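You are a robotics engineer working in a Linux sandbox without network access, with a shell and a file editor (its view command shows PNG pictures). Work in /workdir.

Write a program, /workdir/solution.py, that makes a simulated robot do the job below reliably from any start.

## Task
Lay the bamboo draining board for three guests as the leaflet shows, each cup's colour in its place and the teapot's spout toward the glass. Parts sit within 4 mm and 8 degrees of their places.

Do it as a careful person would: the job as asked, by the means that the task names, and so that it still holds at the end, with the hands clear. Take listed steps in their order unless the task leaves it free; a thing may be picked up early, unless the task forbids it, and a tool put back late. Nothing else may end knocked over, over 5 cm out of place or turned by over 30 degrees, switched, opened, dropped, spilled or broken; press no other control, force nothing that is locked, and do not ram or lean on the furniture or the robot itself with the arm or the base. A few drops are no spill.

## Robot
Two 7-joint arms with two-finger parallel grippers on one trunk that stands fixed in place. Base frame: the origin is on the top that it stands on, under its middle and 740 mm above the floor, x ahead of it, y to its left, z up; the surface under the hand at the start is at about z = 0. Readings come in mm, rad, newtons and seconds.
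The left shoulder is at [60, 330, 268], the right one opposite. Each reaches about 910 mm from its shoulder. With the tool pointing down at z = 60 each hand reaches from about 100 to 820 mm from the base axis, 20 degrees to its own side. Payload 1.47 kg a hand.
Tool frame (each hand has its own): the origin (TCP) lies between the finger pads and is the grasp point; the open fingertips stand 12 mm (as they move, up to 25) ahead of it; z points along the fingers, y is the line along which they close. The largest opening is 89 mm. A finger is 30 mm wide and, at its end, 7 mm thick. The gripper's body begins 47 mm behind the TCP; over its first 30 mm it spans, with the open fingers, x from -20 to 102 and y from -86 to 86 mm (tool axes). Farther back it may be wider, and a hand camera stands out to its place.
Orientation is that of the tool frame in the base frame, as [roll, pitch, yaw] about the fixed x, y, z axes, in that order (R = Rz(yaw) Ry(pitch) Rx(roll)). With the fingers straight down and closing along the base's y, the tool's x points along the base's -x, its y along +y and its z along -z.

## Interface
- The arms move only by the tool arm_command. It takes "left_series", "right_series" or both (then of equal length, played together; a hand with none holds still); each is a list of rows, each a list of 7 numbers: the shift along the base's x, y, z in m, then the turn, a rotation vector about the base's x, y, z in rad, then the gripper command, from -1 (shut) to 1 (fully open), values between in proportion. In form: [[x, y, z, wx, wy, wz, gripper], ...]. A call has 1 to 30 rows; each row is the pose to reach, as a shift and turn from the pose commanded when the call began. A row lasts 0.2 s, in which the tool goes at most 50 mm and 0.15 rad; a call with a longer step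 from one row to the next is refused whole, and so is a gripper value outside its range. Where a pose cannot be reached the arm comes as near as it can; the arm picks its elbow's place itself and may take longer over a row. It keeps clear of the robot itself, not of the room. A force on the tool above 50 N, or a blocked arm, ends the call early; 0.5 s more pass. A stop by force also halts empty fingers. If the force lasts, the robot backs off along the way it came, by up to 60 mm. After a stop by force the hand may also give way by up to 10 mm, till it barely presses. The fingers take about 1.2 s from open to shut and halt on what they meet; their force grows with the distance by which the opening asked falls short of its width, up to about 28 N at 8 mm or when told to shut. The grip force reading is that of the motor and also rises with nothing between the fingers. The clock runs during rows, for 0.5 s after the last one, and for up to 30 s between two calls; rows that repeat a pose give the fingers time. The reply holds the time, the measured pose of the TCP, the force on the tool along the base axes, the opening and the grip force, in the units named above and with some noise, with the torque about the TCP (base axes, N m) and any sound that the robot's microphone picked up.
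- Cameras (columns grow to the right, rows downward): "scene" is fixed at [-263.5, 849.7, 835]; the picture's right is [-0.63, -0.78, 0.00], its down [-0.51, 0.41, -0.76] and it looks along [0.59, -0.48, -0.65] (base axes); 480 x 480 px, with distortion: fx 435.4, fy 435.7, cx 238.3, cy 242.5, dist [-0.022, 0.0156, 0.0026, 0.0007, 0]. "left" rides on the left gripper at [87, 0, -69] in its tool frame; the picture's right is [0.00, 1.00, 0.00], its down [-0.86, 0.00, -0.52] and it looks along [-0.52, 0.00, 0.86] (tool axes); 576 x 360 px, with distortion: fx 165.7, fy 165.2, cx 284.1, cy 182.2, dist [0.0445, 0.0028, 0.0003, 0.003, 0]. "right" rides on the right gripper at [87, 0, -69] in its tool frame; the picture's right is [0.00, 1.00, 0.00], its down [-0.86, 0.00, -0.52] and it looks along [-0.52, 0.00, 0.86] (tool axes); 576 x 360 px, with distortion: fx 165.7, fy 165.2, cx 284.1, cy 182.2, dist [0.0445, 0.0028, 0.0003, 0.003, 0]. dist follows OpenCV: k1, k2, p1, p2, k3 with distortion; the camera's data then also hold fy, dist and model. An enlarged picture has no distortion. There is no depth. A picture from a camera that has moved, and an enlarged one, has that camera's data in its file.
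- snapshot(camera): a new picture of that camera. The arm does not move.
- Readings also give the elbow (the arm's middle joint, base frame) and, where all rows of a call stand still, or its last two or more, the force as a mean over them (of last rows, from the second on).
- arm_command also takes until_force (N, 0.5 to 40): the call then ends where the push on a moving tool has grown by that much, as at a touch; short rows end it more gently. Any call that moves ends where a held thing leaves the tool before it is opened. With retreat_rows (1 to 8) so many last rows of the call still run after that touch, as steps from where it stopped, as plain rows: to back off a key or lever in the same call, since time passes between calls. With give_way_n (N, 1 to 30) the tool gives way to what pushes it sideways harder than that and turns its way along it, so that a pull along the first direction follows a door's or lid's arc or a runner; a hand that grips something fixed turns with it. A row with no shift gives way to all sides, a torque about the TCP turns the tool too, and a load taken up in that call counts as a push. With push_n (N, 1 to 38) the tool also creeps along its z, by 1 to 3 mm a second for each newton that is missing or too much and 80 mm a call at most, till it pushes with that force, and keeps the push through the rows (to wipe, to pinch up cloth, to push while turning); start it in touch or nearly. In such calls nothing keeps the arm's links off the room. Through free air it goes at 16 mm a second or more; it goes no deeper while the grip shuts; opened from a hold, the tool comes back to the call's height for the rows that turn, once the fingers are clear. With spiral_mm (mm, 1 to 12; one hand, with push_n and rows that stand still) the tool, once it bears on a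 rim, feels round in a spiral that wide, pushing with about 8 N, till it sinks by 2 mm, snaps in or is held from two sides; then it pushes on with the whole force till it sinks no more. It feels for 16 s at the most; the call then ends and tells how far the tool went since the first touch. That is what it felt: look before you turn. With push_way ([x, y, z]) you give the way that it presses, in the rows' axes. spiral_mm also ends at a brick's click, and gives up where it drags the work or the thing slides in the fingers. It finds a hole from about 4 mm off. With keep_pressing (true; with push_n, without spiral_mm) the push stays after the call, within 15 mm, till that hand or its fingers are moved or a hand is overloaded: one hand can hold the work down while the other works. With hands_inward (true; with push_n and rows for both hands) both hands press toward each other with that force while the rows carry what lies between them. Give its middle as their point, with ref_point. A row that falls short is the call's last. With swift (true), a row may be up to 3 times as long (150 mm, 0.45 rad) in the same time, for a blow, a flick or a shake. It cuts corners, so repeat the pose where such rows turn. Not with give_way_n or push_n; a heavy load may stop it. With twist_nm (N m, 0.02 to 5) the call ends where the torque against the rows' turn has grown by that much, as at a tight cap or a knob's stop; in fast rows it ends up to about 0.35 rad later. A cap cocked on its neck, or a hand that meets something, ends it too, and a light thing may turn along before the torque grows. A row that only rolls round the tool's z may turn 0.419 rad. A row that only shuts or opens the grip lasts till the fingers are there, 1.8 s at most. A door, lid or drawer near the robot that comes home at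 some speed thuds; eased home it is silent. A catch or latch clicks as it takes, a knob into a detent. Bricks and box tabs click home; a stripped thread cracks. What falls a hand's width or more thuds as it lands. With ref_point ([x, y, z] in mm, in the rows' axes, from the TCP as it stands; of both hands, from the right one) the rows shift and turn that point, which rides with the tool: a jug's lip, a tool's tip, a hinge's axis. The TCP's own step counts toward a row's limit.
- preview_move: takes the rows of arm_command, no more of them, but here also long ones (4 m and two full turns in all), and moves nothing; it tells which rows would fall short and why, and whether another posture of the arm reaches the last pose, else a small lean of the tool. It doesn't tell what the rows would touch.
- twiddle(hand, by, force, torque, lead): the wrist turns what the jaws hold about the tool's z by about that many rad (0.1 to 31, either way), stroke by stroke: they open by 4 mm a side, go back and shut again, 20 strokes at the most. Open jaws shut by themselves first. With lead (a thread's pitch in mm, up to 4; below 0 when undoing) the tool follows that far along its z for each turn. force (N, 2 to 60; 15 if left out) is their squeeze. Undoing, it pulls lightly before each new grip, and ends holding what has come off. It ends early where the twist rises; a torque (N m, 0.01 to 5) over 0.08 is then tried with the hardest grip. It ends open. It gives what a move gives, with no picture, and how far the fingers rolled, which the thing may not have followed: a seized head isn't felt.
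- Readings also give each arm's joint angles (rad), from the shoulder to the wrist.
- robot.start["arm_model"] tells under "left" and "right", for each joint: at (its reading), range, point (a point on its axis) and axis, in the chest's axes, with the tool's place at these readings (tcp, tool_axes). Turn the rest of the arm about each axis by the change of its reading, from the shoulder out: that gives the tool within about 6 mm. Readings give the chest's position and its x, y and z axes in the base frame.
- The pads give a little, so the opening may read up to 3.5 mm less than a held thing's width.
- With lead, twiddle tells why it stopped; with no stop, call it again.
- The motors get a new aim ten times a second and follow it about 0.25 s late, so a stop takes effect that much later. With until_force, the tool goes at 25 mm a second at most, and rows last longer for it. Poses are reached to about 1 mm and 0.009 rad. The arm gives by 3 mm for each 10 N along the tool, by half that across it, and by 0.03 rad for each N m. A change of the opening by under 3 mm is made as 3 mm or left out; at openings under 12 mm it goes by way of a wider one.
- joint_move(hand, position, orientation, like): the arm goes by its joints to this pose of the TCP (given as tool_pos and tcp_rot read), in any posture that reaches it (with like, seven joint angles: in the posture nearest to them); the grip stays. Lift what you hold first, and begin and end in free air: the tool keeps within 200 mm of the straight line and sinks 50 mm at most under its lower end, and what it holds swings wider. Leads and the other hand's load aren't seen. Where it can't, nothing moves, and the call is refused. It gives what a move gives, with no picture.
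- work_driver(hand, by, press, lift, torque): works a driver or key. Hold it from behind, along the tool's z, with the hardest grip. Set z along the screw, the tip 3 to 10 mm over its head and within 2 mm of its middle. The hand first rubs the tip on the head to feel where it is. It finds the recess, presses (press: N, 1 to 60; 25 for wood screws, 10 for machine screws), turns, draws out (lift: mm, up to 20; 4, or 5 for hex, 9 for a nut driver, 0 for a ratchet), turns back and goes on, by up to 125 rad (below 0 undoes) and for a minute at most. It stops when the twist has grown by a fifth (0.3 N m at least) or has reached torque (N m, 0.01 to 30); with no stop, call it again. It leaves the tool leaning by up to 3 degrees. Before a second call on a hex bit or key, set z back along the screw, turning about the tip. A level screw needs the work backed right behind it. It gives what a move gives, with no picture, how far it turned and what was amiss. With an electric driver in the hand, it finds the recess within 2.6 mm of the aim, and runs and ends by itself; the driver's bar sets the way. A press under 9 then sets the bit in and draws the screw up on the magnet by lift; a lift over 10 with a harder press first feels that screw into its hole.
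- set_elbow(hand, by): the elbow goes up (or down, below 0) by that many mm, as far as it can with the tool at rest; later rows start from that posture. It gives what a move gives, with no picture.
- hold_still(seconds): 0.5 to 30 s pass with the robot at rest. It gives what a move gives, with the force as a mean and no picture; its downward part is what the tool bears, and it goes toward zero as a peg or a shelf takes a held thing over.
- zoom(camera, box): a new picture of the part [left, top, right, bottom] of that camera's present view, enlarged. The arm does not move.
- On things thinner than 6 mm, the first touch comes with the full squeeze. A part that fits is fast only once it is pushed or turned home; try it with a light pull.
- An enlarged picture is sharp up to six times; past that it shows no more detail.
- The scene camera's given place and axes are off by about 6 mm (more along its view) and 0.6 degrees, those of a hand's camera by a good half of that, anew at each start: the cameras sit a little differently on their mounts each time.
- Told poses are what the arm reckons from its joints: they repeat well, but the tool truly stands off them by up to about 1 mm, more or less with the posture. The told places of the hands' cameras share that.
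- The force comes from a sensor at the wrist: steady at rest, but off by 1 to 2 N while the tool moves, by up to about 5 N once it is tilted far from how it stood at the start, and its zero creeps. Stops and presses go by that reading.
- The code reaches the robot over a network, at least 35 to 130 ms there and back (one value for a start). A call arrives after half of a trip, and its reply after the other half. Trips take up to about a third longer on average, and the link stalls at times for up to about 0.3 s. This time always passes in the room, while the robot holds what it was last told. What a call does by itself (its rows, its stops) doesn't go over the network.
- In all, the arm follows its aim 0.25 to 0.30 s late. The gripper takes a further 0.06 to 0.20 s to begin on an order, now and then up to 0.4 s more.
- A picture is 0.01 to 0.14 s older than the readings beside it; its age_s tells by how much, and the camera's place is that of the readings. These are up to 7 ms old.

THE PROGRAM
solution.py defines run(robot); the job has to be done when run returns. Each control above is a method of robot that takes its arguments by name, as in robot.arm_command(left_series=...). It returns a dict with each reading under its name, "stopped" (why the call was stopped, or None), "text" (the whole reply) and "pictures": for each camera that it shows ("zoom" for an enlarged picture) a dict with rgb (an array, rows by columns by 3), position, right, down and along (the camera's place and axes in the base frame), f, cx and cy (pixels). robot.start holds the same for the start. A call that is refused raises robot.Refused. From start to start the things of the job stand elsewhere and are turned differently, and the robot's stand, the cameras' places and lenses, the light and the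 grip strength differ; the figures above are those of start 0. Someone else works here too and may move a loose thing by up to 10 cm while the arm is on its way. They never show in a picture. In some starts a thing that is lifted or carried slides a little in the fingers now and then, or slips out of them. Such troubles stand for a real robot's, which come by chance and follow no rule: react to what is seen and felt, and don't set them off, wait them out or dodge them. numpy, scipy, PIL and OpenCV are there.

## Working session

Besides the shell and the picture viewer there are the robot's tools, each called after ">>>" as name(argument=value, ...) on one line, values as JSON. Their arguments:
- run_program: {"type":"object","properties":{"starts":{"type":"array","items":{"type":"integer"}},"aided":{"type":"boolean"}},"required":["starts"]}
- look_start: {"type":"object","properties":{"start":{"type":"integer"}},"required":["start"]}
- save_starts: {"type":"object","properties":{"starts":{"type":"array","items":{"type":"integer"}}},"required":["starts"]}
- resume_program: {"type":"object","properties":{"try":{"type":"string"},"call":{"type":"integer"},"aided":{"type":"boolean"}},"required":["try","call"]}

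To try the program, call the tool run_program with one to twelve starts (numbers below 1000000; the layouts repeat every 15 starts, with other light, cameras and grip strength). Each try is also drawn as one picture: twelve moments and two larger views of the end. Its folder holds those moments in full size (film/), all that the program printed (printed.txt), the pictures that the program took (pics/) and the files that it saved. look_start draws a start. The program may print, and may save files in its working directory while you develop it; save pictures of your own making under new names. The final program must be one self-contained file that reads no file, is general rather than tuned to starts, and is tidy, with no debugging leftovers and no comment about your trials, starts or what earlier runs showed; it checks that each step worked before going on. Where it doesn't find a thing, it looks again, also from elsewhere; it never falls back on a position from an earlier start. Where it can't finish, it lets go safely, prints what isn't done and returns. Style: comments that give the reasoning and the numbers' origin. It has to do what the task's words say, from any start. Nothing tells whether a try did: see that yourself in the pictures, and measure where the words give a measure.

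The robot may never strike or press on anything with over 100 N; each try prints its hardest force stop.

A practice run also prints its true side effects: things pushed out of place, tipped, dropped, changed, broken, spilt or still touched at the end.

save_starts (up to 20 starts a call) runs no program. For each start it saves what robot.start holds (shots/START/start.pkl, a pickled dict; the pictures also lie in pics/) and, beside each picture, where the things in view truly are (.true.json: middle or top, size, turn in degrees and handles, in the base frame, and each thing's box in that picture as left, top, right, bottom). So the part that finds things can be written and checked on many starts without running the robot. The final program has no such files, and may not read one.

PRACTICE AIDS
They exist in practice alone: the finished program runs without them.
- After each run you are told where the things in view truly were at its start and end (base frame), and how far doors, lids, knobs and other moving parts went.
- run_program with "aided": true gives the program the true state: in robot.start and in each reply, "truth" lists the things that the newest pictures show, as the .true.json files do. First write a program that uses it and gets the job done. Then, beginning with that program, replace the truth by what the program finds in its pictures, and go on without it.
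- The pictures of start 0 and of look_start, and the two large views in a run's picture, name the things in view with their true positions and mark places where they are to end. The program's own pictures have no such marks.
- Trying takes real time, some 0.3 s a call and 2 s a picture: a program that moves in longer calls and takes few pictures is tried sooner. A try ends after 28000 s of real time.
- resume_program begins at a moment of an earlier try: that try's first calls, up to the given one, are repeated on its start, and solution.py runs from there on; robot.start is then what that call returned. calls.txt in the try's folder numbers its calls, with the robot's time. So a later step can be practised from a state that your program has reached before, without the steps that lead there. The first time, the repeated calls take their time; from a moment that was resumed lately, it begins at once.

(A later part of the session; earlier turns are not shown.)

View /workdir/runs/003_start9/film.png

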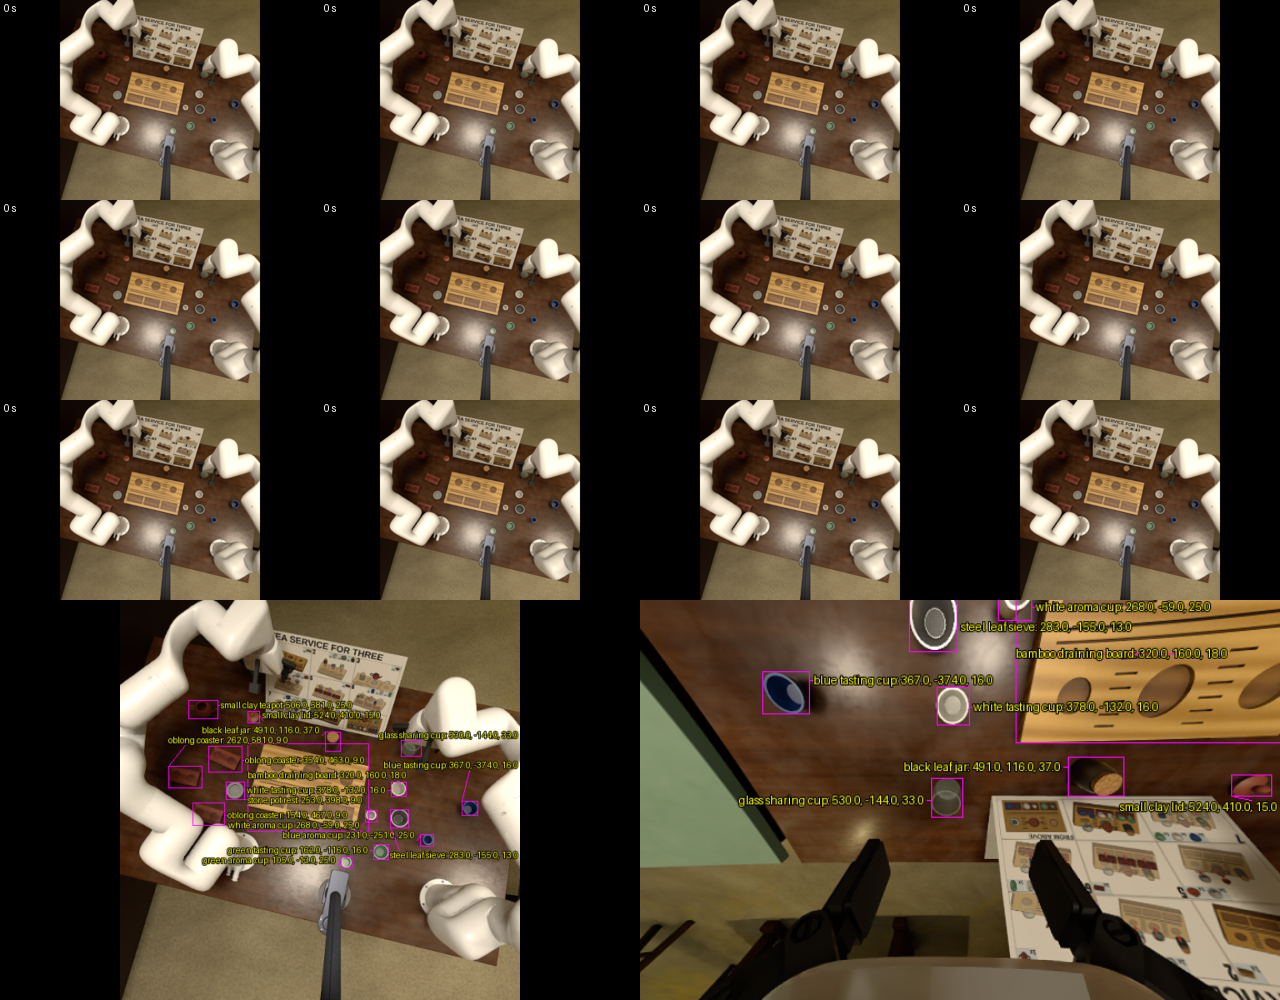

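```bash
cd /workdir; python3 -c "
from PIL import Image
W=Image.new('RGB',(1600,960))
W.paste(Image.open('runs/003_start9/pics/001_zoom.png').resize((960,960),Image.LANCZOS),(0,0))
W.paste(Image.open('runs/003_start9/pics/002_zoom.png'),(960,0))
W.paste(Image.open('runs/003_start9/pics/003_zoom.png'),(960,480))
W.save('pics/a.png')"
```

```text
(no output)
```

View /workdir/pics/a.png

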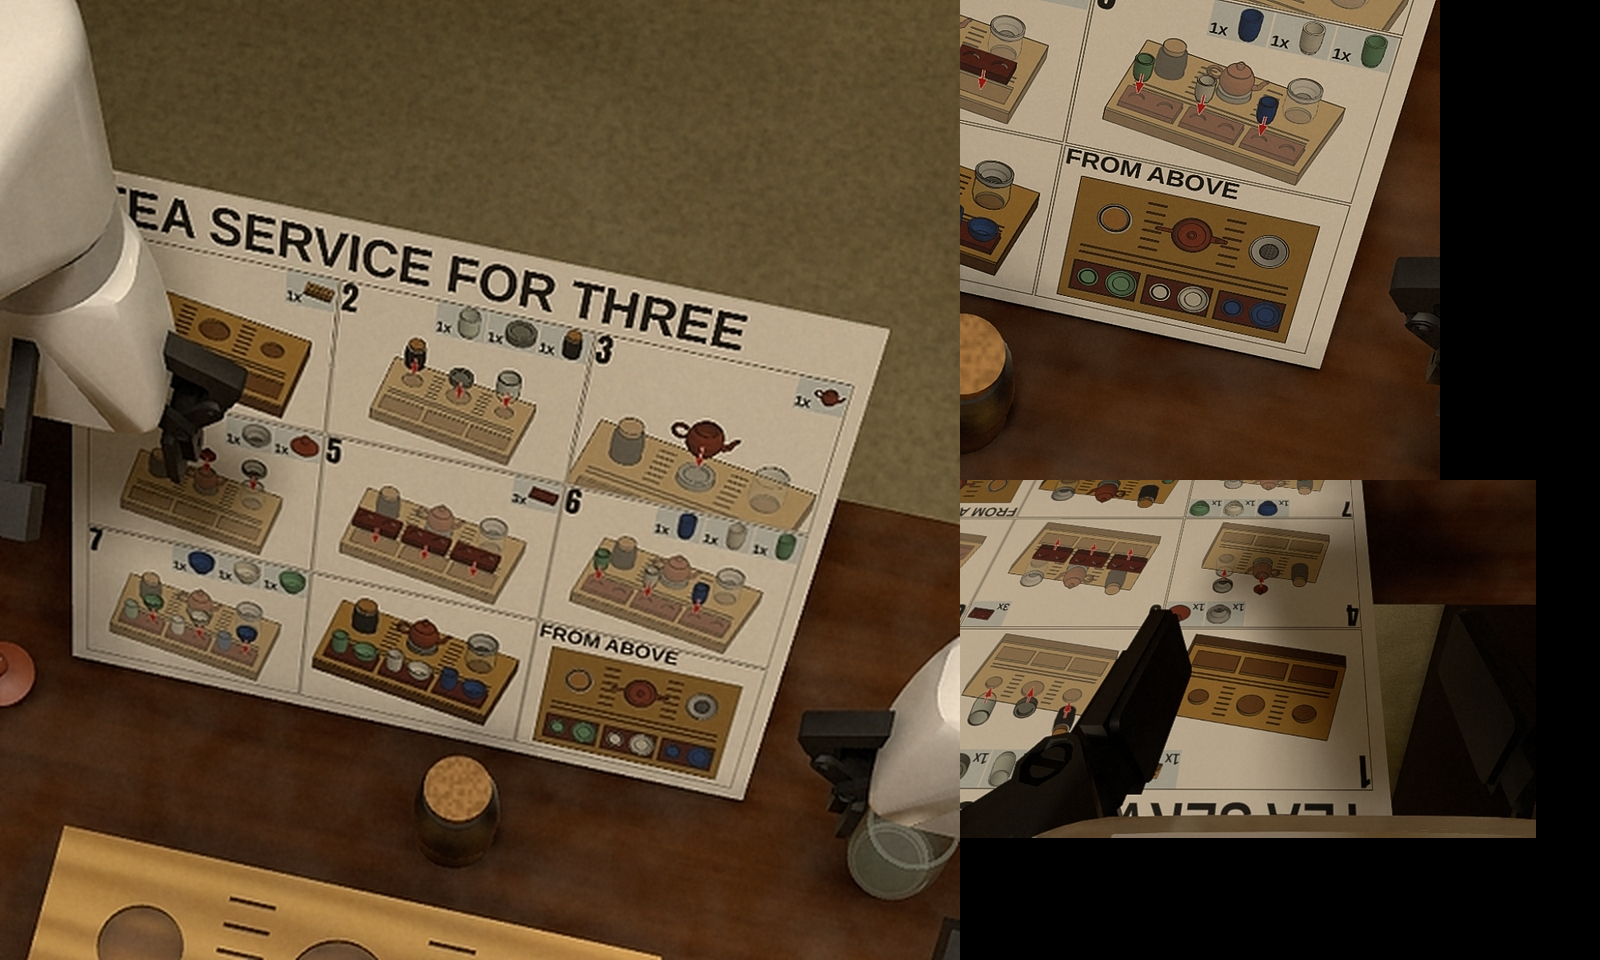

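```bash
cd /workdir; cat > solution.py <<'E'
import numpy as np, cv2
def run(robot):
    s=robot.start
    print(s['truth'] if 'truth' in s else None)
    b=[t for t in s['truth'] if 'board' in t['name']][0]
    for cam in ['scene','right']:
        p=s['pictures'][cam]
        P=np.array([[550,b['centre'][1]-230,0],[550,b['centre'][1]+0,0],[630,b['centre'][1]-230,150],[630,b['centre'][1]+0,150]])-p['position']
        u=p['cx']+p['f']*(P@p['right'])/(P@p['along']); v=p['cy']+p['f']*(P@p['down'])/(P@p['along'])
        h,w=p['rgb'].shape[:2]
        try: robot.zoom(camera=cam,box=[int(max(0,u.min())),int(max(0,v.min())),int(min(w,u.max())),int(min(h,v.max()))])
        except robot.Refused as e: print(e)
E
```

```text
(no output)
```

>>> run_program(starts=[15,17,18,19,21,23,24,25,28,29], aided=true)

```text
start 15: the program ran to its end; ended at 0 s after 2 calls; force stops 0; side effects: none; picture: runs/004_start15/film.png
truly, at the start (base frame, mm): bamboo draining board middle [291.0, 266.0, 18.0], turned -81.0 degrees; oblong coaster middle [264.0, 531.0, 9.0], turned 92.0 degrees; green aroma cup middle [479.0, 147.0, 25.0], turned 91.0 degrees; green tasting cup middle [451.0, 22.0, 16.0], turned -96.0 degrees; oblong coaster middle [349.0, 535.0, 9.0], turned -91.0 degrees; white aroma cup middle [308.0, -218.0, 25.0], turned 62.0 degrees; white tasting cup middle [526.0, -182.0, 16.0], turned 118.0 degrees; oblong coaster middle [456.0, 538.0, 9.0], turned -142.0 degrees; blue aroma cup middle [373.0, -5.0, 25.0], turned -133.0 degrees; blue tasting cup middle [554.0, -80.0, 16.0], turned -118.0 degrees; stone pot rest middle [326.0, 665.0, 9.0], turned 91.0 degrees; small clay teapot middle [429.0, 771.0, 25.0], turned -140.0 degrees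; small clay lid middle [559.0, 573.0, 15.0], turned -71.0 degrees; glass sharing cup middle [398.0, -118.0, 33.0], turned 122.0 degrees; steel leaf sieve middle [129.0, -67.0, 13.0], turned -58.0 degrees; black leaf jar middle [535.0, 39.0, 37.0], turned -3.0 degrees
truly, at the end (base frame, mm): bamboo draining board middle [291.0, 266.0, 18.0], turned -81.0 degrees; oblong coaster middle [264.0, 531.0, 9.0], turned 92.0 degrees; green aroma cup middle [479.0, 147.0, 25.0], turned 91.0 degrees; green tasting cup middle [451.0, 22.0, 16.0], turned -96.0 degrees; oblong coaster middle [349.0, 535.0, 9.0], turned -91.0 degrees; white aroma cup middle [308.0, -218.0, 25.0], turned 62.0 degrees; white tasting cup middle [526.0, -182.0, 16.0], turned 118.0 degrees; oblong coaster middle [456.0, 538.0, 9.0], turned -142.0 degrees; blue aroma cup middle [373.0, -5.0, 25.0], turned -133.0 degrees; blue tasting cup middle [554.0, -80.0, 16.0], turned -118.0 degrees; stone pot rest middle [326.0, 665.0, 9.0], turned 91.0 degrees; small clay teapot middle [429.0, 771.0, 25.0], turned -140.0 degrees; small clay lid middle [559.0, 573.0, 15.0], turned -71.0 degrees; glass sharing cup middle [398.0, -118.0, 33.0], turned 122.0 degrees; steel leaf sieve middle [129.0, -67.0, 13.0], turned -58.0 degrees; black leaf jar middle [535.0, 39.0, 37.0], turned -3.0 degrees
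[{'name': 'bamboo draining board', 'centre': [291.0, 266.0, 18.0], 'size': [360.0, 220.0, 35.0], 'yaw': -81.0, 'tilt': 0, 'foot_top_z': [0.0, 35.0]}, {'name': 'oblong coaster', 'centre': [264.0, 531.0, 9.0], 'size': [100.0, 52.0, 17.0], 'yaw': 92.0, 'tilt': 0, 'foot_top_z': [0.0, 17.0]}, {'name': 'green aroma cup', 'centre': [479.0, 147.0, 25.0], 'size': [33.0, 33.0, 50.0], 'yaw': 91.0, 'tilt': 0, 'foot_top_z': [0.0, 50.0]}, {'name': 'green tasting cup', 'centre': [451.0, 22.0, 16.0], 'size': [49.0, 49.0, 31.0], 'yaw': -96.0, 'tilt': 0, 'foot_top_z': [0.0, 31.0]}, {'name': 'oblong coaster', 'centre': [349.0, 535.0, 9.0], 'size': [100.0, 52.0, 17.0], 'yaw': -91.0, 'tilt': 0, 'foot_top_z': [0.0, 17.0]}, {'name': 'white aroma cup', 'centre': [308.0, -218.0, 25.0], 'size': [33.0, 33.0, 50.0], 'yaw': 62.0, 'tilt': 0, 'foot_top_z': [0.0, 50.0]}, {'name': 'white tasting cup', 'centre': [526.0, -182.0, 16.0], 'size': [49.0, 49.0, 31.0], 'yaw': 118.0, 'tilt': 0, 'foot_top_z': [0.0, 31.0]}, {'name': 'oblong coaster', 'centre': [456.0, 538.0, 9.0], 'size': [100.0, 52.0, 17.0], 'yaw': -142.0, 'tilt': 0, 'foot_top_z': [0.0, 17.0]}, {'name': 'blue aroma cup', 'centre': [373.0, -5.0, 25.0], 'size': [33.0, 33.0, 50.0], 'yaw': -133.0, 'tilt': 0, 'foot_top_z': [0.0, 50.0]}, {'name': 'blue tasting cup', 'centre': [554.0, -80.0, 16.0], 'size': [49.0, 49.0, 31.0], 'yaw': -118.0, 'tilt': 0, 'foot_top_z': [0.0, 31.0]}, {'name': 'stone pot rest', 'centre': [326.0, 665.0, 9.0], 'size': [58.0, 58.0, 18.0], 'yaw': 91.0, 'tilt': 0, 'foot_top_z': [0.0, 18.0]}, {'name': 'small clay teapot', 'centre': [429.0, 771.0, 25.0], 'size': [111.0, 58.0, 50.0], 'yaw': -140.0, 'tilt': 0, 'foot_top_z': [0.0, 50.0]}, {'name': 'small clay lid', 'centre': [559.0, 573.0, 15.0], 'size': [42.0, 42.0, 29.0], 'yaw': -71.0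, 'tilt': 0, 'foot_top_z': [0.0, 29.0]}, {'name': 'glass sharing cup', 'centre': [398.0, -118.0, 33.0], 'size': [58.0, 58.0, 66.0], 'yaw': 122.0, 'tilt': 0, 'foot_top_z': [0.0, 66.0]}, {'name': 'steel leaf sieve', 'centre': [129.0, -67.0, 13.0], 'size': [59.0, 59.0, 26.0], 'yaw': -58.0, 'tilt': 0, 'foot_top_z': [0.0, 26.0]}, {'name': 'black leaf jar', 'centre': [535.0, 39.0, 37.0], 'size': [52.0, 52.0, 73.0], 'yaw': -3.0, 'tilt': 0, 'foot_top_z': [0.0, 73.0]}]

start 17: the program ran to its end; ended at 0 s after 2 calls; force stops 0; side effects: none; picture: runs/004_start17/film.png
truly, at the start (base frame, mm): bamboo draining board middle [320.0, -240.0, 18.0], turned -90.0 degrees; oblong coaster middle [99.0, -95.0, 9.0], turned -33.0 degrees; green aroma cup middle [126.0, -575.0, 25.0], turned 70.0 degrees; green tasting cup middle [292.0, -540.0, 16.0], turned 109.0 degrees; oblong coaster middle [478.0, -110.0, 9.0], turned 102.0 degrees; white aroma cup middle [479.0, -336.0, 25.0], turned 3.0 degrees; white tasting cup middle [159.0, -497.0, 16.0], turned -11.0 degrees; oblong coaster middle [361.0, 44.0, 9.0], turned 5.0 degrees; blue aroma cup middle [308.0, -473.0, 25.0], turned 104.0 degrees; blue tasting cup middle [559.0, -599.0, 16.0], turned -178.0 degrees; stone pot rest middle [121.0, 114.0, 9.0], turned 151.0 degrees; small clay teapot middle [427.0, 159.0, 25.0], turned 132.0 degrees; small clay lid middle [479.0, -9.0, 15.0], turned -156.0 degrees; glass sharing cup middle [205.0, -671.0, 33.0], turned 107.0 degrees; steel leaf sieve middle [366.0, -722.0, 13.0], turned 163.0 degrees; black leaf jar middle [441.0, -486.0, 37.0], turned 12.0 degrees
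truly, at the end (base frame, mm): bamboo draining board middle [320.0, -240.0, 18.0], turned -90.0 degrees; oblong coaster middle [99.0, -95.0, 9.0], turned -33.0 degrees; green aroma cup middle [126.0, -575.0, 25.0], turned 70.0 degrees; green tasting cup middle [292.0, -540.0, 16.0], turned 109.0 degrees; oblong coaster middle [478.0, -110.0, 9.0], turned 102.0 degrees; white aroma cup middle [479.0, -336.0, 25.0], turned 3.0 degrees; white tasting cup middle [159.0, -497.0, 16.0], turned -11.0 degrees; oblong coaster middle [361.0, 44.0, 9.0], turned 5.0 degrees; blue aroma cup middle [308.0, -473.0, 25.0], turned 104.0 degrees; blue tasting cup middle [559.0, -599.0, 16.0], turned -178.0 degrees; stone pot rest middle [121.0, 114.0, 9.0], turned 151.0 degrees; small clay teapot middle [427.0, 159.0, 25.0], turned 132.0 degrees; small clay lid middle [479.0, -9.0, 15.0], turned -156.0 degrees; glass sharing cup middle [205.0, -671.0, 33.0], turned 107.0 degrees; steel leaf sieve middle [366.0, -722.0, 13.0], turned 163.0 degrees; black leaf jar middle [441.0, -486.0, 37.0], turned 12.0 degrees
[{'name': 'bamboo draining board', 'centre': [320.0, -240.0, 18.0], 'size': [360.0, 220.0, 35.0], 'yaw': -90.0, 'tilt': 0, 'foot_top_z': [0.0, 35.0]}, {'name': 'oblong coaster', 'centre': [99.0, -95.0, 9.0], 'size': [100.0, 52.0, 17.0], 'yaw': -33.0, 'tilt': 0, 'foot_top_z': [0.0, 17.0]}, {'name': 'green aroma cup', 'centre': [126.0, -575.0, 25.0], 'size': [33.0, 33.0, 50.0], 'yaw': 70.0, 'tilt': 0, 'foot_top_z': [0.0, 50.0]}, {'name': 'green tasting cup', 'centre': [292.0, -540.0, 16.0], 'size': [49.0, 49.0, 31.0], 'yaw': 109.0, 'tilt': 0, 'foot_top_z': [0.0, 31.0]}, {'name': 'oblong coaster', 'centre': [478.0, -110.0, 9.0], 'size': [100.0, 52.0, 17.0], 'yaw': 102.0, 'tilt':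 0, 'foot_top_z': [0.0, 17.0]}, {'name': 'white aroma cup', 'centre': [479.0, -336.0, 25.0], 'size': [33.0, 33.0, 50.0], 'yaw': 3.0, 'tilt': 0, 'foot_top_z': [0.0, 50.0]}, {'name': 'white tasting cup', 'centre': [159.0, -497.0, 16.0], 'size': [49.0, 49.0, 31.0], 'yaw': -11.0, 'tilt': 0, 'foot_top_z': [0.0, 31.0]}, {'name': 'oblong coaster', 'centre': [361.0, 44.0, 9.0], 'size': [100.0, 52.0, 17.0], 'yaw': 5.0, 'tilt': 0, 'foot_top_z': [0.0, 17.0]}, {'name': 'blue aroma cup', 'centre': [308.0, -473.0, 25.0], 'size': [33.0, 33.0, 50.0], 'yaw': 104.0, 'tilt': 0, 'foot_top_z': [0.0, 50.0]}, {'name': 'blue tasting cup', 'centre': [559.0, -599.0, 16.0], 'size': [49.0, 49.0, 31.0], 'yaw': -178.0, 'tilt': 0, 'foot_top_z': [0.0, 31.0]}, {'name': 'stone pot rest', 'centre': [121.0, 114.0, 9.0], 'size': [58.0, 58.0, 18.0], 'yaw': 151.0, 'tilt': 0, 'foot_top_z': [0.0, 18.0]}, {'name': 'small clay teapot', 'centre': [427.0, 159.0, 25.0], 'size': [111.0, 58.0, 50.0], 'yaw': 132.0, 'tilt': 0, 'foot_top_z': [0.0, 50.0]}, {'name': 'small clay lid', 'centre': [479.0, -9.0, 15.0], 'size': [42.0, 42.0, 29.0], 'yaw': -156.0, 'tilt': 0, 'foot_top_z': [0.0, 29.0]}, {'name': 'glass sharing cup', 'centre': [205.0, -671.0, 33.0], 'size': [58.0, 58.0, 66.0], 'yaw': 107.0, 'tilt': 0, 'foot_top_z': [0.0, 66.0]}, {'name': 'steel leaf sieve', 'centre': [366.0, -722.0, 13.0], 'size': [59.0, 59.0, 26.0], 'yaw': 163.0, 'tilt': 0, 'foot_top_z': [0.0, 26.0]}, {'name': 'black leaf jar', 'centre': [441.0, -486.0, 37.0], 'size': [52.0, 52.0, 73.0], 'yaw': 12.0, 'tilt': 0, 'foot_top_z': [0.0, 73.0]}]

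start 18: the program ran to its end; ended at 0 s after 2 calls; force stops 0; side effects: none; picture: runs/004_start18/film.png
truly, at the start (base frame, mm): bamboo draining board middle [318.0, 170.0, 18.0], turned -92.0 degrees; oblong coaster middle [498.0, 347.0, 9.0], turned 83.0 degrees; green aroma cup middle [496.0, 63.0, 25.0], turned -171.0 degrees; green tasting cup middle [439.0, -182.0, 16.0], turned -72.0 degrees; oblong coaster middle [289.0, 463.0, 9.0], turned -79.0 degrees; white aroma cup middle [469.0, 183.0, 25.0], turned -16.0 degrees; white tasting cup middle [485.0, -322.0, 16.0], turned 175.0 degrees; oblong coaster middle [394.0, 432.0, 9.0], turned -98.0 degrees; blue aroma cup middle [133.0, 88.0, 25.0], turned -32.0 degrees; blue tasting cup middle [357.0, -192.0, 16.0], turned -30.0 degrees; small clay teapot middle [301.0, 606.0, 25.0], turned 127.0 degrees; small clay lid middle [442.0, 567.0, 15.0], turned -145.0 degrees; steel leaf sieve middle [555.0, -173.0, 13.0], turned -114.0 degrees; black leaf jar middle [382.0, -84.0, 37.0], turned -77.0 degrees; leaflet middle [644.0, 160.0, 133.0], turned -90.0 degrees
truly, at the end (base frame, mm): bamboo draining board middle [318.0, 170.0, 18.0], turned -92.0 degrees; oblong coaster middle [498.0, 347.0, 9.0], turned 83.0 degrees; green aroma cup middle [496.0, 63.0, 25.0], turned -171.0 degrees; green tasting cup middle [439.0, -182.0, 16.0], turned -72.0 degrees; oblong coaster middle [289.0, 463.0, 9.0], turned -79.0 degrees; white aroma cup middle [469.0, 183.0, 25.0], turned -16.0 degrees; white tasting cup middle [485.0, -322.0, 16.0], turned 175.0 degrees; oblong coaster middle [394.0, 432.0, 9.0], turned -98.0 degrees; blue aroma cup middle [133.0, 88.0, 25.0], turned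 -32.0 degrees; blue tasting cup middle [357.0, -192.0, 16.0], turned -30.0 degrees; small clay teapot middle [301.0, 606.0, 25.0], turned 127.0 degrees; small clay lid middle [442.0, 567.0, 15.0], turned -145.0 degrees; steel leaf sieve middle [555.0, -173.0, 13.0], turned -114.0 degrees; black leaf jar middle [382.0, -84.0, 37.0], turned -77.0 degrees; leaflet middle [644.0, 160.0, 133.0], turned -90.0 degrees
[{'name': 'bamboo draining board', 'centre': [318.0, 170.0, 18.0], 'size': [360.0, 220.0, 35.0], 'yaw': -92.0, 'tilt': 0, 'foot_top_z': [0.0, 35.0]}, {'name': 'oblong coaster', 'centre': [498.0, 347.0, 9.0], 'size': [100.0, 52.0, 17.0], 'yaw': 83.0, 'tilt': 0, 'foot_top_z': [0.0, 17.0]}, {'name': 'green aroma cup', 'centre': [496.0, 63.0, 25.0], 'size': [33.0, 33.0, 50.0], 'yaw': -171.0, 'tilt': 0, 'foot_top_z': [0.0, 50.0]}, {'name': 'green tasting cup', 'centre': [439.0, -182.0, 16.0], 'size': [49.0, 49.0, 31.0], 'yaw': -72.0, 'tilt': 0, 'foot_top_z': [0.0, 31.0]}, {'name': 'oblong coaster', 'centre': [289.0, 463.0, 9.0], 'size': [100.0, 52.0, 17.0], 'yaw': -79.0, 'tilt': 0, 'foot_top_z': [0.0, 17.0]}, {'name': 'white aroma cup', 'centre': [469.0, 183.0, 25.0], 'size': [33.0, 33.0, 50.0], 'yaw': -16.0, 'tilt': 0, 'foot_top_z': [0.0, 50.0]}, {'name': 'white tasting cup', 'centre': [485.0, -322.0, 16.0], 'size': [49.0, 49.0, 31.0], 'yaw': 175.0, 'tilt': 0, 'foot_top_z': [0.0, 31.0]}, {'name': 'oblong coaster', 'centre': [394.0, 432.0, 9.0], 'size': [100.0, 52.0, 17.0], 'yaw': -98.0, 'tilt': 0, 'foot_top_z': [0.0, 17.0]}, {'name': 'blue aroma cup', 'centre': [133.0, 88.0, 25.0], 'size': [33.0, 33.0, 50.0], 'yaw': -32.0, 'tilt': 0, 'foot_top_z': [0.0, 50.0]}, {'name': 'blue tasting cup', 'centre': [357.0, -192.0, 16.0], 'size': [49.0, 49.0, 31.0], 'yaw': -30.0, 'tilt':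 0, 'foot_top_z': [0.0, 31.0]}, {'name': 'small clay teapot', 'centre': [301.0, 606.0, 25.0], 'size': [111.0, 58.0, 50.0], 'yaw': 127.0, 'tilt': 0, 'foot_top_z': [0.0, 50.0]}, {'name': 'small clay lid', 'centre': [442.0, 567.0, 15.0], 'size': [42.0, 42.0, 29.0], 'yaw': -145.0, 'tilt': 0, 'foot_top_z': [0.0, 29.0]}, {'name': 'steel leaf sieve', 'centre': [555.0, -173.0, 13.0], 'size': [59.0, 59.0, 26.0], 'yaw': -114.0, 'tilt': 0, 'foot_top_z': [0.0, 26.0]}, {'name': 'black leaf jar', 'centre': [382.0, -84.0, 37.0], 'size': [52.0, 52.0, 73.0], 'yaw': -77.0, 'tilt': 0, 'foot_top_z': [0.0, 73.0]}, {'name': 'leaflet', 'centre': [644.0, 160.0, 133.0], 'size': [420.0, 193.0, 265.0], 'yaw': -90.0, 'tilt': 0, 'foot_top_z': [0.0, 265.0]}]

start 19: the program ran to its end; ended at 0 s after 2 calls; force stops 0; side effects: none; picture: runs/004_start19/film.png
truly, at the start (base frame, mm): bamboo draining board middle [320.0, -90.0, 18.0], turned -90.0 degrees; oblong coaster middle [112.0, 142.0, 9.0], turned -130.0 degrees; green aroma cup middle [485.0, -256.0, 25.0], turned -134.0 degrees; green tasting cup middle [238.0, -346.0, 16.0], turned -160.0 degrees; oblong coaster middle [434.0, 194.0, 9.0], turned -114.0 degrees; white aroma cup middle [493.0, -190.0, 25.0], turned -146.0 degrees; white tasting cup middle [251.0, -553.0, 16.0], turned -7.0 degrees; oblong coaster middle [196.0, 287.0, 9.0], turned 96.0 degrees; blue aroma cup middle [493.0, -332.0, 25.0], turned -152.0 degrees; blue tasting cup middle [366.0, -411.0, 16.0], turned -163.0 degrees; stone pot rest middle [113.0, -25.0, 9.0], turned -5.0 degrees; small clay teapot middle [576.0, 241.0, 25.0], turned 68.0 degrees; small clay lid middle [374.0, 334.0, 15.0], turned -125.0 degrees; glass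 sharing cup middle [157.0, -432.0, 33.0], turned 90.0 degrees; steel leaf sieve middle [384.0, -559.0, 13.0], turned 57.0 degrees; black leaf jar middle [508.0, -479.0, 37.0], turned 14.0 degrees
truly, at the end (base frame, mm): bamboo draining board middle [320.0, -90.0, 18.0], turned -90.0 degrees; oblong coaster middle [112.0, 142.0, 9.0], turned -130.0 degrees; green aroma cup middle [485.0, -256.0, 25.0], turned -134.0 degrees; green tasting cup middle [238.0, -346.0, 16.0], turned -160.0 degrees; oblong coaster middle [434.0, 194.0, 9.0], turned -114.0 degrees; white aroma cup middle [493.0, -190.0, 25.0], turned -146.0 degrees; white tasting cup middle [251.0, -553.0, 16.0], turned -7.0 degrees; oblong coaster middle [196.0, 287.0, 9.0], turned 96.0 degrees; blue aroma cup middle [493.0, -332.0, 25.0], turned -152.0 degrees; blue tasting cup middle [366.0, -411.0, 16.0], turned -163.0 degrees; stone pot rest middle [113.0, -25.0, 9.0], turned -5.0 degrees; small clay teapot middle [576.0, 241.0, 25.0], turned 68.0 degrees; small clay lid middle [374.0, 334.0, 15.0], turned -125.0 degrees; glass sharing cup middle [157.0, -432.0, 33.0], turned 90.0 degrees; steel leaf sieve middle [384.0, -559.0, 13.0], turned 57.0 degrees; black leaf jar middle [508.0, -479.0, 37.0], turned 14.0 degrees
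[{'name': 'bamboo draining board', 'centre': [320.0, -90.0, 18.0], 'size': [360.0, 220.0, 35.0], 'yaw': -90.0, 'tilt': 0, 'foot_top_z': [0.0, 35.0]}, {'name': 'oblong coaster', 'centre': [112.0, 142.0, 9.0], 'size': [100.0, 52.0, 17.0], 'yaw': -130.0, 'tilt': 0, 'foot_top_z': [0.0, 17.0]}, {'name': 'green aroma cup', 'centre': [485.0, -256.0, 25.0], 'size': [33.0, 33.0, 50.0], 'yaw': -134.0, 'tilt': 0, 'foot_top_z': [0.0, 50.0]}, {'name': 'green tasting cup', 'centre': [238.0, -346.0, 16.0], 'size': [49.0, 49.0, 31.0], 'yaw': -160.0, 'tilt': 0, 'foot_top_z': [0.0, 31.0]}, {'name': 'oblong coaster', 'centre': [434.0, 194.0, 9.0], 'size': [100.0, 52.0, 17.0], 'yaw': -114.0, 'tilt': 0, 'foot_top_z': [0.0, 17.0]}, {'name': 'white aroma cup', 'centre': [493.0, -190.0, 25.0], 'size': [33.0, 33.0, 50.0], 'yaw': -146.0, 'tilt': 0, 'foot_top_z': [0.0, 50.0]}, {'name': 'white tasting cup', 'centre': [251.0, -553.0, 16.0], 'size': [49.0, 49.0, 31.0], 'yaw': -7.0, 'tilt': 0, 'foot_top_z': [0.0, 31.0]}, {'name': 'oblong coaster', 'centre': [196.0, 287.0, 9.0], 'size': [100.0, 52.0, 17.0], 'yaw': 96.0, 'tilt': 0, 'foot_top_z': [0.0, 17.0]}, {'name': 'blue aroma cup', 'centre': [493.0, -332.0, 25.0], 'size': [33.0, 33.0, 50.0], 'yaw': -152.0, 'tilt': 0, 'foot_top_z': [0.0, 50.0]}, {'name': 'blue tasting cup', 'centre': [366.0, -411.0, 16.0], 'size': [49.0, 49.0, 31.0], 'yaw': -163.0, 'tilt': 0, 'foot_top_z': [0.0, 31.0]}, {'name': 'stone pot rest', 'centre': [113.0, -25.0, 9.0], 'size': [58.0, 58.0, 18.0], 'yaw': -5.0, 'tilt': 0, 'foot_top_z': [0.0, 18.0]}, {'name': 'small clay teapot', 'centre': [576.0, 241.0, 25.0], 'size': [111.0, 58.0, 50.0], 'yaw': 68.0, 'tilt': 0, 'foot_top_z': [0.0, 50.0]}, {'name': 'small clay lid', 'centre': [374.0, 334.0, 15.0], 'size': [42.0, 42.0, 29.0], 'yaw':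 -125.0, 'tilt': 0, 'foot_top_z': [0.0, 29.0]}, {'name': 'glass sharing cup', 'centre': [157.0, -432.0, 33.0], 'size': [58.0, 58.0, 66.0], 'yaw': 90.0, 'tilt': 0, 'foot_top_z': [0.0, 66.0]}, {'name': 'steel leaf sieve', 'centre': [384.0, -559.0, 13.0], 'size': [59.0, 59.0, 26.0], 'yaw': 57.0, 'tilt': 0, 'foot_top_z': [0.0, 26.0]}, {'name': 'black leaf jar', 'centre': [508.0, -479.0, 37.0], 'size': [52.0, 52.0, 73.0], 'yaw': 14.0, 'tilt': 0, 'foot_top_z': [0.0, 73.0]}]

start 21: the program ran to its end; ended at 0 s after 2 calls; force stops 0; side effects: none; picture: runs/004_start21/film.png
truly, at the start (base frame, mm): bamboo draining board middle [288.0, 43.0, 18.0], turned -90.0 degrees; oblong coaster middle [265.0, 322.0, 9.0], turned 49.0 degrees; green aroma cup middle [493.0, -251.0, 25.0], turned -164.0 degrees; green tasting cup middle [455.0, -128.0, 16.0], turned 113.0 degrees; oblong coaster middle [473.0, 221.0, 9.0], turned 67.0 degrees; white aroma cup middle [682.0, -194.0, 25.0], turned 83.0 degrees; white tasting cup middle [294.0, -195.0, 16.0], turned -144.0 degrees; oblong coaster middle [365.0, 434.0, 9.0], turned -82.0 degrees; blue aroma cup middle [231.0, -319.0, 25.0], turned -164.0 degrees; blue tasting cup middle [465.0, -387.0, 16.0], turned -102.0 degrees; stone pot rest middle [139.0, 475.0, 9.0], turned 28.0 degrees; small clay teapot middle [662.0, 440.0, 25.0], turned -129.0 degrees; small clay lid middle [547.0, 338.0, 15.0], turned 111.0 degrees; glass sharing cup middle [207.0, -434.0, 33.0], turned 1.0 degrees; steel leaf sieve middle [131.0, -200.0, 13.0], turned 62.0 degrees; black leaf jar middle [484.0, 6.0, 37.0], turned 84.0 degrees
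truly, at the end (base frame, mm): bamboo draining board middle [288.0, 43.0, 18.0], turned -90.0 degrees; oblong coaster middle [265.0, 322.0, 9.0], turned 49.0 degrees; green aroma cup middle [493.0, -251.0, 25.0], turned -164.0 degrees; green tasting cup middle [455.0, -128.0, 16.0], turned 113.0 degrees; oblong coaster middle [473.0, 221.0, 9.0], turned 67.0 degrees; white aroma cup middle [682.0, -194.0, 25.0], turned 83.0 degrees; white tasting cup middle [294.0, -195.0, 16.0], turned -144.0 degrees; oblong coaster middle [365.0, 434.0, 9.0], turned -82.0 degrees; blue aroma cup middle [231.0, -319.0, 25.0], turned -164.0 degrees; blue tasting cup middle [465.0, -387.0, 16.0], turned -102.0 degrees; stone pot rest middle [139.0, 475.0, 9.0], turned 28.0 degrees; small clay teapot middle [662.0, 440.0, 25.0], turned -129.0 degrees; small clay lid middle [547.0, 338.0, 15.0], turned 111.0 degrees; glass sharing cup middle [207.0, -434.0, 33.0], turned 1.0 degrees; steel leaf sieve middle [131.0, -200.0, 13.0], turned 62.0 degrees; black leaf jar middle [484.0, 6.0, 37.0], turned 84.0 degrees
[{'name': 'bamboo draining board', 'centre': [288.0, 43.0, 18.0], 'size': [360.0, 220.0, 35.0], 'yaw': -90.0, 'tilt': 0, 'foot_top_z': [0.0, 35.0]}, {'name': 'oblong coaster', 'centre': [265.0, 322.0, 9.0], 'size': [100.0, 52.0, 17.0], 'yaw': 49.0, 'tilt': 0, 'foot_top_z': [0.0, 17.0]}, {'name': 'green aroma cup', 'centre': [493.0, -251.0, 25.0], 'size': [33.0, 33.0, 50.0], 'yaw': -164.0, 'tilt': 0, 'foot_top_z': [0.0, 50.0]}, {'name': 'green tasting cup', 'centre': [455.0, -128.0, 16.0], 'size': [49.0, 49.0, 31.0], 'yaw': 113.0, 'tilt': 0, 'foot_top_z': [0.0, 31.0]}, {'name': 'oblong coaster', 'centre': [473.0, 221.0, 9.0], 'size': [100.0, 52.0, 17.0], 'yaw': 67.0, 'tilt': 0, 'foot_top_z':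 [0.0, 17.0]}, {'name': 'white aroma cup', 'centre': [682.0, -194.0, 25.0], 'size': [33.0, 33.0, 50.0], 'yaw': 83.0, 'tilt': 0, 'foot_top_z': [0.0, 50.0]}, {'name': 'white tasting cup', 'centre': [294.0, -195.0, 16.0], 'size': [49.0, 49.0, 31.0], 'yaw': -144.0, 'tilt': 0, 'foot_top_z': [0.0, 31.0]}, {'name': 'oblong coaster', 'centre': [365.0, 434.0, 9.0], 'size': [100.0, 52.0, 17.0], 'yaw': -82.0, 'tilt': 0, 'foot_top_z': [0.0, 17.0]}, {'name': 'blue aroma cup', 'centre': [231.0, -319.0, 25.0], 'size': [33.0, 33.0, 50.0], 'yaw': -164.0, 'tilt': 0, 'foot_top_z': [0.0, 50.0]}, {'name': 'blue tasting cup', 'centre': [465.0, -387.0, 16.0], 'size': [49.0, 49.0, 31.0], 'yaw': -102.0, 'tilt': 0, 'foot_top_z': [0.0, 31.0]}, {'name': 'stone pot rest', 'centre': [139.0, 475.0, 9.0], 'size': [58.0, 58.0, 18.0], 'yaw': 28.0, 'tilt': 0, 'foot_top_z': [0.0, 18.0]}, {'name': 'small clay teapot', 'centre': [662.0, 440.0, 25.0], 'size': [111.0, 58.0, 50.0], 'yaw': -129.0, 'tilt': 0, 'foot_top_z': [0.0, 50.0]}, {'name': 'small clay lid', 'centre': [547.0, 338.0, 15.0], 'size': [42.0, 42.0, 29.0], 'yaw': 111.0, 'tilt': 0, 'foot_top_z': [0.0, 29.0]}, {'name': 'glass sharing cup', 'centre': [207.0, -434.0, 33.0], 'size': [58.0, 58.0, 66.0], 'yaw': 1.0, 'tilt': 0, 'foot_top_z': [0.0, 66.0]}, {'name': 'steel leaf sieve', 'centre': [131.0, -200.0, 13.0], 'size': [59.0, 59.0, 26.0], 'yaw': 62.0, 'tilt': 0, 'foot_top_z': [0.0, 26.0]}, {'name': 'black leaf jar', 'centre': [484.0, 6.0, 37.0], 'size': [52.0, 52.0, 73.0], 'yaw': 84.0, 'tilt': 0, 'foot_top_z': [0.0, 73.0]}]

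start 23: the program ran to its end; ended at 0 s after 2 calls; force stops 0; side effects: none; picture: runs/004_start23/film.png
truly, at the start (base frame, mm): bamboo draining board middle [320.0, 60.0, 18.0], turned -90.0 degrees; oblong coaster middle [146.0, 506.0, 9.0], turned -79.0 degrees; green aroma cup middle [239.0, -278.0, 25.0], turned 160.0 degrees; green tasting cup middle [489.0, -30.0, 16.0], turned -81.0 degrees; oblong coaster middle [288.0, 331.0, 9.0], turned -73.0 degrees; white aroma cup middle [235.0, -183.0, 25.0], turned -69.0 degrees; white tasting cup middle [226.0, -346.0, 16.0], turned 86.0 degrees; oblong coaster middle [381.0, 324.0, 9.0], turned -97.0 degrees; blue aroma cup middle [90.0, 65.0, 25.0], turned -74.0 degrees; blue tasting cup middle [430.0, -239.0, 16.0], turned -124.0 degrees; stone pot rest middle [116.0, 168.0, 9.0], turned -147.0 degrees; small clay teapot middle [507.0, 514.0, 25.0], turned -119.0 degrees; small clay lid middle [478.0, 331.0, 15.0], turned 121.0 degrees; glass sharing cup middle [529.0, -399.0, 33.0], turned -26.0 degrees; steel leaf sieve middle [371.0, -345.0, 13.0], turned -150.0 degrees; black leaf jar middle [475.0, -121.0, 37.0], turned -102.0 degrees
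truly, at the end (base frame, mm): bamboo draining board middle [320.0, 60.0, 18.0], turned -90.0 degrees; oblong coaster middle [146.0, 506.0, 9.0], turned -79.0 degrees; green aroma cup middle [239.0, -278.0, 25.0], turned 160.0 degrees; green tasting cup middle [489.0, -30.0, 16.0], turned -81.0 degrees; oblong coaster middle [288.0, 331.0, 9.0], turned -73.0 degrees; white aroma cup middle [235.0, -183.0, 25.0], turned -69.0 degrees; white tasting cup middle [226.0, -346.0, 16.0], turned 86.0 degrees; oblong coaster middle [381.0, 324.0, 9.0], turned -97.0 degrees; blue aroma cup middle [90.0, 65.0, 25.0], turned -74.0 degrees; blue tasting cup middle [430.0, -239.0, 16.0], turned -124.0 degrees; stone pot rest middle [116.0, 168.0, 9.0], turned -147.0 degrees; small clay teapot middle [507.0, 514.0, 25.0], turned -119.0 degrees; small clay lid middle [478.0, 331.0, 15.0], turned 121.0 degrees; glass sharing cup middle [529.0, -399.0, 33.0], turned -26.0 degrees; steel leaf sieve middle [371.0, -345.0, 13.0], turned -150.0 degrees; black leaf jar middle [475.0, -121.0, 37.0], turned -102.0 degrees
[{'name': 'bamboo draining board', 'centre': [320.0, 60.0, 18.0], 'size': [360.0, 220.0, 35.0], 'yaw': -90.0, 'tilt': 0, 'foot_top_z': [0.0, 35.0]}, {'name': 'oblong coaster', 'centre': [146.0, 506.0, 9.0], 'size': [100.0, 52.0, 17.0], 'yaw': -79.0, 'tilt': 0, 'foot_top_z': [0.0, 17.0]}, {'name': 'green aroma cup', 'centre': [239.0, -278.0, 25.0], 'size': [33.0, 33.0, 50.0], 'yaw': 160.0, 'tilt': 0, 'foot_top_z': [0.0, 50.0]}, {'name': 'green tasting cup', 'centre': [489.0, -30.0, 16.0], 'size': [49.0, 49.0, 31.0], 'yaw': -81.0, 'tilt': 0, 'foot_top_z': [0.0, 31.0]}, {'name': 'oblong coaster', 'centre': [288.0, 331.0, 9.0], 'size': [100.0, 52.0, 17.0], 'yaw': -73.0, 'tilt':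 0, 'foot_top_z': [0.0, 17.0]}, {'name': 'white aroma cup', 'centre': [235.0, -183.0, 25.0], 'size': [33.0, 33.0, 50.0], 'yaw': -69.0, 'tilt': 0, 'foot_top_z': [0.0, 50.0]}, {'name': 'white tasting cup', 'centre': [226.0, -346.0, 16.0], 'size': [49.0, 49.0, 31.0], 'yaw': 86.0, 'tilt': 0, 'foot_top_z': [0.0, 31.0]}, {'name': 'oblong coaster', 'centre': [381.0, 324.0, 9.0], 'size': [100.0, 52.0, 17.0], 'yaw': -97.0, 'tilt': 0, 'foot_top_z': [0.0, 17.0]}, {'name': 'blue aroma cup', 'centre': [90.0, 65.0, 25.0], 'size': [33.0, 33.0, 50.0], 'yaw': -74.0, 'tilt': 0, 'foot_top_z': [0.0, 50.0]}, {'name': 'blue tasting cup', 'centre': [430.0, -239.0, 16.0], 'size': [49.0, 49.0, 31.0], 'yaw': -124.0, 'tilt': 0, 'foot_top_z': [0.0, 31.0]}, {'name': 'stone pot rest', 'centre': [116.0, 168.0, 9.0], 'size': [58.0, 58.0, 18.0], 'yaw': -147.0, 'tilt': 0, 'foot_top_z': [0.0, 18.0]}, {'name': 'small clay teapot', 'centre': [507.0, 514.0, 25.0], 'size': [111.0, 58.0, 50.0], 'yaw': -119.0, 'tilt': 0, 'foot_top_z': [0.0, 50.0]}, {'name': 'small clay lid', 'centre': [478.0, 331.0, 15.0], 'size': [42.0, 42.0, 29.0], 'yaw': 121.0, 'tilt': 0, 'foot_top_z': [0.0, 29.0]}, {'name': 'glass sharing cup', 'centre': [529.0, -399.0, 33.0], 'size': [58.0, 58.0, 66.0], 'yaw': -26.0, 'tilt': 0, 'foot_top_z': [0.0, 66.0]}, {'name': 'steel leaf sieve', 'centre': [371.0, -345.0, 13.0], 'size': [59.0, 59.0, 26.0], 'yaw': -150.0, 'tilt': 0, 'foot_top_z': [0.0, 26.0]}, {'name': 'black leaf jar', 'centre': [475.0, -121.0, 37.0], 'size': [52.0, 52.0, 73.0], 'yaw': -102.0, 'tilt': 0, 'foot_top_z': [0.0, 73.0]}]

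start 24: the program ran to its end; ended at 0 s after 2 calls; force stops 0; side effects: none; picture: runs/004_start24/film.png
truly, at the start (base frame, mm): bamboo draining board middle [320.0, 160.0, 18.0], turned -90.0 degrees; oblong coaster middle [154.0, 467.0, 9.0], turned -94.0 degrees; green aroma cup middle [105.0, -13.0, 25.0], turned 22.0 degrees; green tasting cup middle [162.0, -116.0, 16.0], turned -67.0 degrees; oblong coaster middle [262.0, 581.0, 9.0], turned -89.0 degrees; white aroma cup middle [268.0, -59.0, 25.0], turned -18.0 degrees; white tasting cup middle [378.0, -132.0, 16.0], turned 13.0 degrees; oblong coaster middle [354.0, 463.0, 9.0], turned -100.0 degrees; blue aroma cup middle [231.0, -251.0, 25.0], turned -144.0 degrees; blue tasting cup middle [367.0, -374.0, 16.0], turned 110.0 degrees; stone pot rest middle [253.0, 398.0, 9.0], turned -180.0 degrees; small clay teapot middle [506.0, 581.0, 25.0], turned -87.0 degrees; small clay lid middle [524.0, 410.0, 15.0], turned 95.0 degrees; glass sharing cup middle [530.0, -144.0, 33.0], turned -176.0 degrees; steel leaf sieve middle [283.0, -155.0, 13.0], turned 87.0 degrees; black leaf jar middle [491.0, 116.0, 37.0], turned 99.0 degrees
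truly, at the end (base frame, mm): bamboo draining board middle [320.0, 160.0, 18.0], turned -90.0 degrees; oblong coaster middle [154.0, 467.0, 9.0], turned -94.0 degrees; green aroma cup middle [105.0, -13.0, 25.0], turned 22.0 degrees; green tasting cup middle [162.0, -116.0, 16.0], turned -67.0 degrees; oblong coaster middle [262.0, 581.0, 9.0], turned -89.0 degrees; white aroma cup middle [268.0, -59.0, 25.0], turned -18.0 degrees; white tasting cup middle [378.0, -132.0, 16.0], turned 13.0 degrees; oblong coaster middle [354.0, 463.0, 9.0], turned -100.0 degrees; blue aroma cup middle [231.0, -251.0, 25.0], turned -144.0 degrees; blue tasting cup middle [367.0, -374.0, 16.0], turned 110.0 degrees; stone pot rest middle [253.0, 398.0, 9.0], turned -180.0 degrees; small clay teapot middle [506.0, 581.0, 25.0], turned -87.0 degrees; small clay lid middle [524.0, 410.0, 15.0], turned 95.0 degrees; glass sharing cup middle [530.0, -144.0, 33.0], turned -176.0 degrees; steel leaf sieve middle [283.0, -155.0, 13.0], turned 87.0 degrees; black leaf jar middle [491.0, 116.0, 37.0], turned 99.0 degrees
[{'name': 'bamboo draining board', 'centre': [320.0, 160.0, 18.0], 'size': [360.0, 220.0, 35.0], 'yaw': -90.0, 'tilt': 0, 'foot_top_z': [0.0, 35.0]}, {'name': 'oblong coaster', 'centre': [154.0, 467.0, 9.0], 'size': [100.0, 52.0, 17.0], 'yaw': -94.0, 'tilt': 0, 'foot_top_z': [0.0, 17.0]}, {'name': 'green aroma cup', 'centre': [105.0, -13.0, 25.0], 'size': [33.0, 33.0, 50.0], 'yaw': 22.0, 'tilt': 0, 'foot_top_z': [0.0, 50.0]}, {'name': 'green tasting cup', 'centre': [162.0, -116.0, 16.0], 'size': [49.0, 49.0, 31.0], 'yaw': -67.0, 'tilt': 0, 'foot_top_z': [0.0, 31.0]}, {'name': 'oblong coaster', 'centre': [262.0, 581.0, 9.0], 'size': [100.0, 52.0, 17.0], 'yaw': -89.0, 'tilt': 0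, 'foot_top_z': [0.0, 17.0]}, {'name': 'white aroma cup', 'centre': [268.0, -59.0, 25.0], 'size': [33.0, 33.0, 50.0], 'yaw': -18.0, 'tilt': 0, 'foot_top_z': [0.0, 50.0]}, {'name': 'white tasting cup', 'centre': [378.0, -132.0, 16.0], 'size': [49.0, 49.0, 31.0], 'yaw': 13.0, 'tilt': 0, 'foot_top_z': [0.0, 31.0]}, {'name': 'oblong coaster', 'centre': [354.0, 463.0, 9.0], 'size': [100.0, 52.0, 17.0], 'yaw': -100.0, 'tilt': 0, 'foot_top_z': [0.0, 17.0]}, {'name': 'blue aroma cup', 'centre': [231.0, -251.0, 25.0], 'size': [33.0, 33.0, 50.0], 'yaw': -144.0, 'tilt': 0, 'foot_top_z': [0.0, 50.0]}, {'name': 'blue tasting cup', 'centre': [367.0, -374.0, 16.0], 'size': [49.0, 49.0, 31.0], 'yaw': 110.0, 'tilt': 0, 'foot_top_z': [0.0, 31.0]}, {'name': 'stone pot rest', 'centre': [253.0, 398.0, 9.0], 'size': [58.0, 58.0, 18.0], 'yaw': -180.0, 'tilt': 0, 'foot_top_z': [0.0, 18.0]}, {'name': 'small clay teapot', 'centre': [506.0, 581.0, 25.0], 'size': [111.0, 58.0, 50.0], 'yaw': -87.0, 'tilt': 0, 'foot_top_z': [0.0, 50.0]}, {'name': 'small clay lid', 'centre': [524.0, 410.0, 15.0], 'size': [42.0, 42.0, 29.0], 'yaw': 95.0, 'tilt': 0, 'foot_top_z': [0.0, 29.0]}, {'name': 'glass sharing cup', 'centre': [530.0, -144.0, 33.0], 'size': [58.0, 58.0, 66.0], 'yaw': -176.0, 'tilt': 0, 'foot_top_z': [0.0, 66.0]}, {'name': 'steel leaf sieve', 'centre': [283.0, -155.0, 13.0], 'size': [59.0, 59.0, 26.0], 'yaw': 87.0, 'tilt': 0, 'foot_top_z': [0.0, 26.0]}, {'name': 'black leaf jar', 'centre': [491.0, 116.0, 37.0], 'size': [52.0, 52.0, 73.0], 'yaw': 99.0, 'tilt': 0, 'foot_top_z': [0.0, 73.0]}]

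start 25: the program ran to its end; ended at 0 s after 2 calls; force stops 0; side effects: none; picture: runs/004_start25/film.png
truly, at the start (base frame, mm): bamboo draining board middle [320.0, 10.0, 18.0], turned -90.0 degrees; oblong coaster middle [167.0, 297.0, 9.0], turned 104.0 degrees; green aroma cup middle [105.0, -80.0, 25.0], turned -114.0 degrees; green tasting cup middle [168.0, -247.0, 16.0], turned -80.0 degrees; oblong coaster middle [345.0, 250.0, 9.0], turned 178.0 degrees; white aroma cup middle [377.0, -230.0, 25.0], turned 111.0 degrees; white tasting cup middle [434.0, -298.0, 16.0], turned -171.0 degrees; oblong coaster middle [500.0, 299.0, 9.0], turned 31.0 degrees; blue aroma cup middle [486.0, -217.0, 25.0], turned 154.0 degrees; blue tasting cup middle [251.0, -306.0, 16.0], turned -128.0 degrees; stone pot rest middle [339.0, 334.0, 9.0], turned -92.0 degrees; small clay teapot middle [519.0, 430.0, 25.0], turned -78.0 degrees; small clay lid middle [355.0, 445.0, 15.0], turned 59.0 degrees; glass sharing cup middle [224.0, -397.0, 33.0], turned -18.0 degrees; steel leaf sieve middle [373.0, -453.0, 13.0], turned 8.0 degrees; black leaf jar middle [355.0, -347.0, 37.0], turned 72.0 degrees
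truly, at the end (base frame, mm): bamboo draining board middle [320.0, 10.0, 18.0], turned -90.0 degrees; oblong coaster middle [167.0, 297.0, 9.0], turned 104.0 degrees; green aroma cup middle [105.0, -80.0, 25.0], turned -114.0 degrees; green tasting cup middle [168.0, -247.0, 16.0], turned -80.0 degrees; oblong coaster middle [345.0, 250.0, 9.0], turned 178.0 degrees; white aroma cup middle [377.0, -230.0, 25.0], turned 111.0 degrees; white tasting cup middle [434.0, -298.0, 16.0], turned -171.0 degrees; oblong coaster middle [500.0, 299.0, 9.0], turned 31.0 degrees; blue aroma cup middle [486.0, -217.0, 25.0], turned 154.0 degrees; blue tasting cup middle [251.0, -306.0, 16.0], turned -128.0 degrees; stone pot rest middle [339.0, 334.0, 9.0], turned -92.0 degrees; small clay teapot middle [519.0, 430.0, 25.0], turned -78.0 degrees; small clay lid middle [355.0, 445.0, 15.0], turned 59.0 degrees; glass sharing cup middle [224.0, -397.0, 33.0], turned -18.0 degrees; steel leaf sieve middle [373.0, -453.0, 13.0], turned 8.0 degrees; black leaf jar middle [355.0, -347.0, 37.0], turned 72.0 degrees
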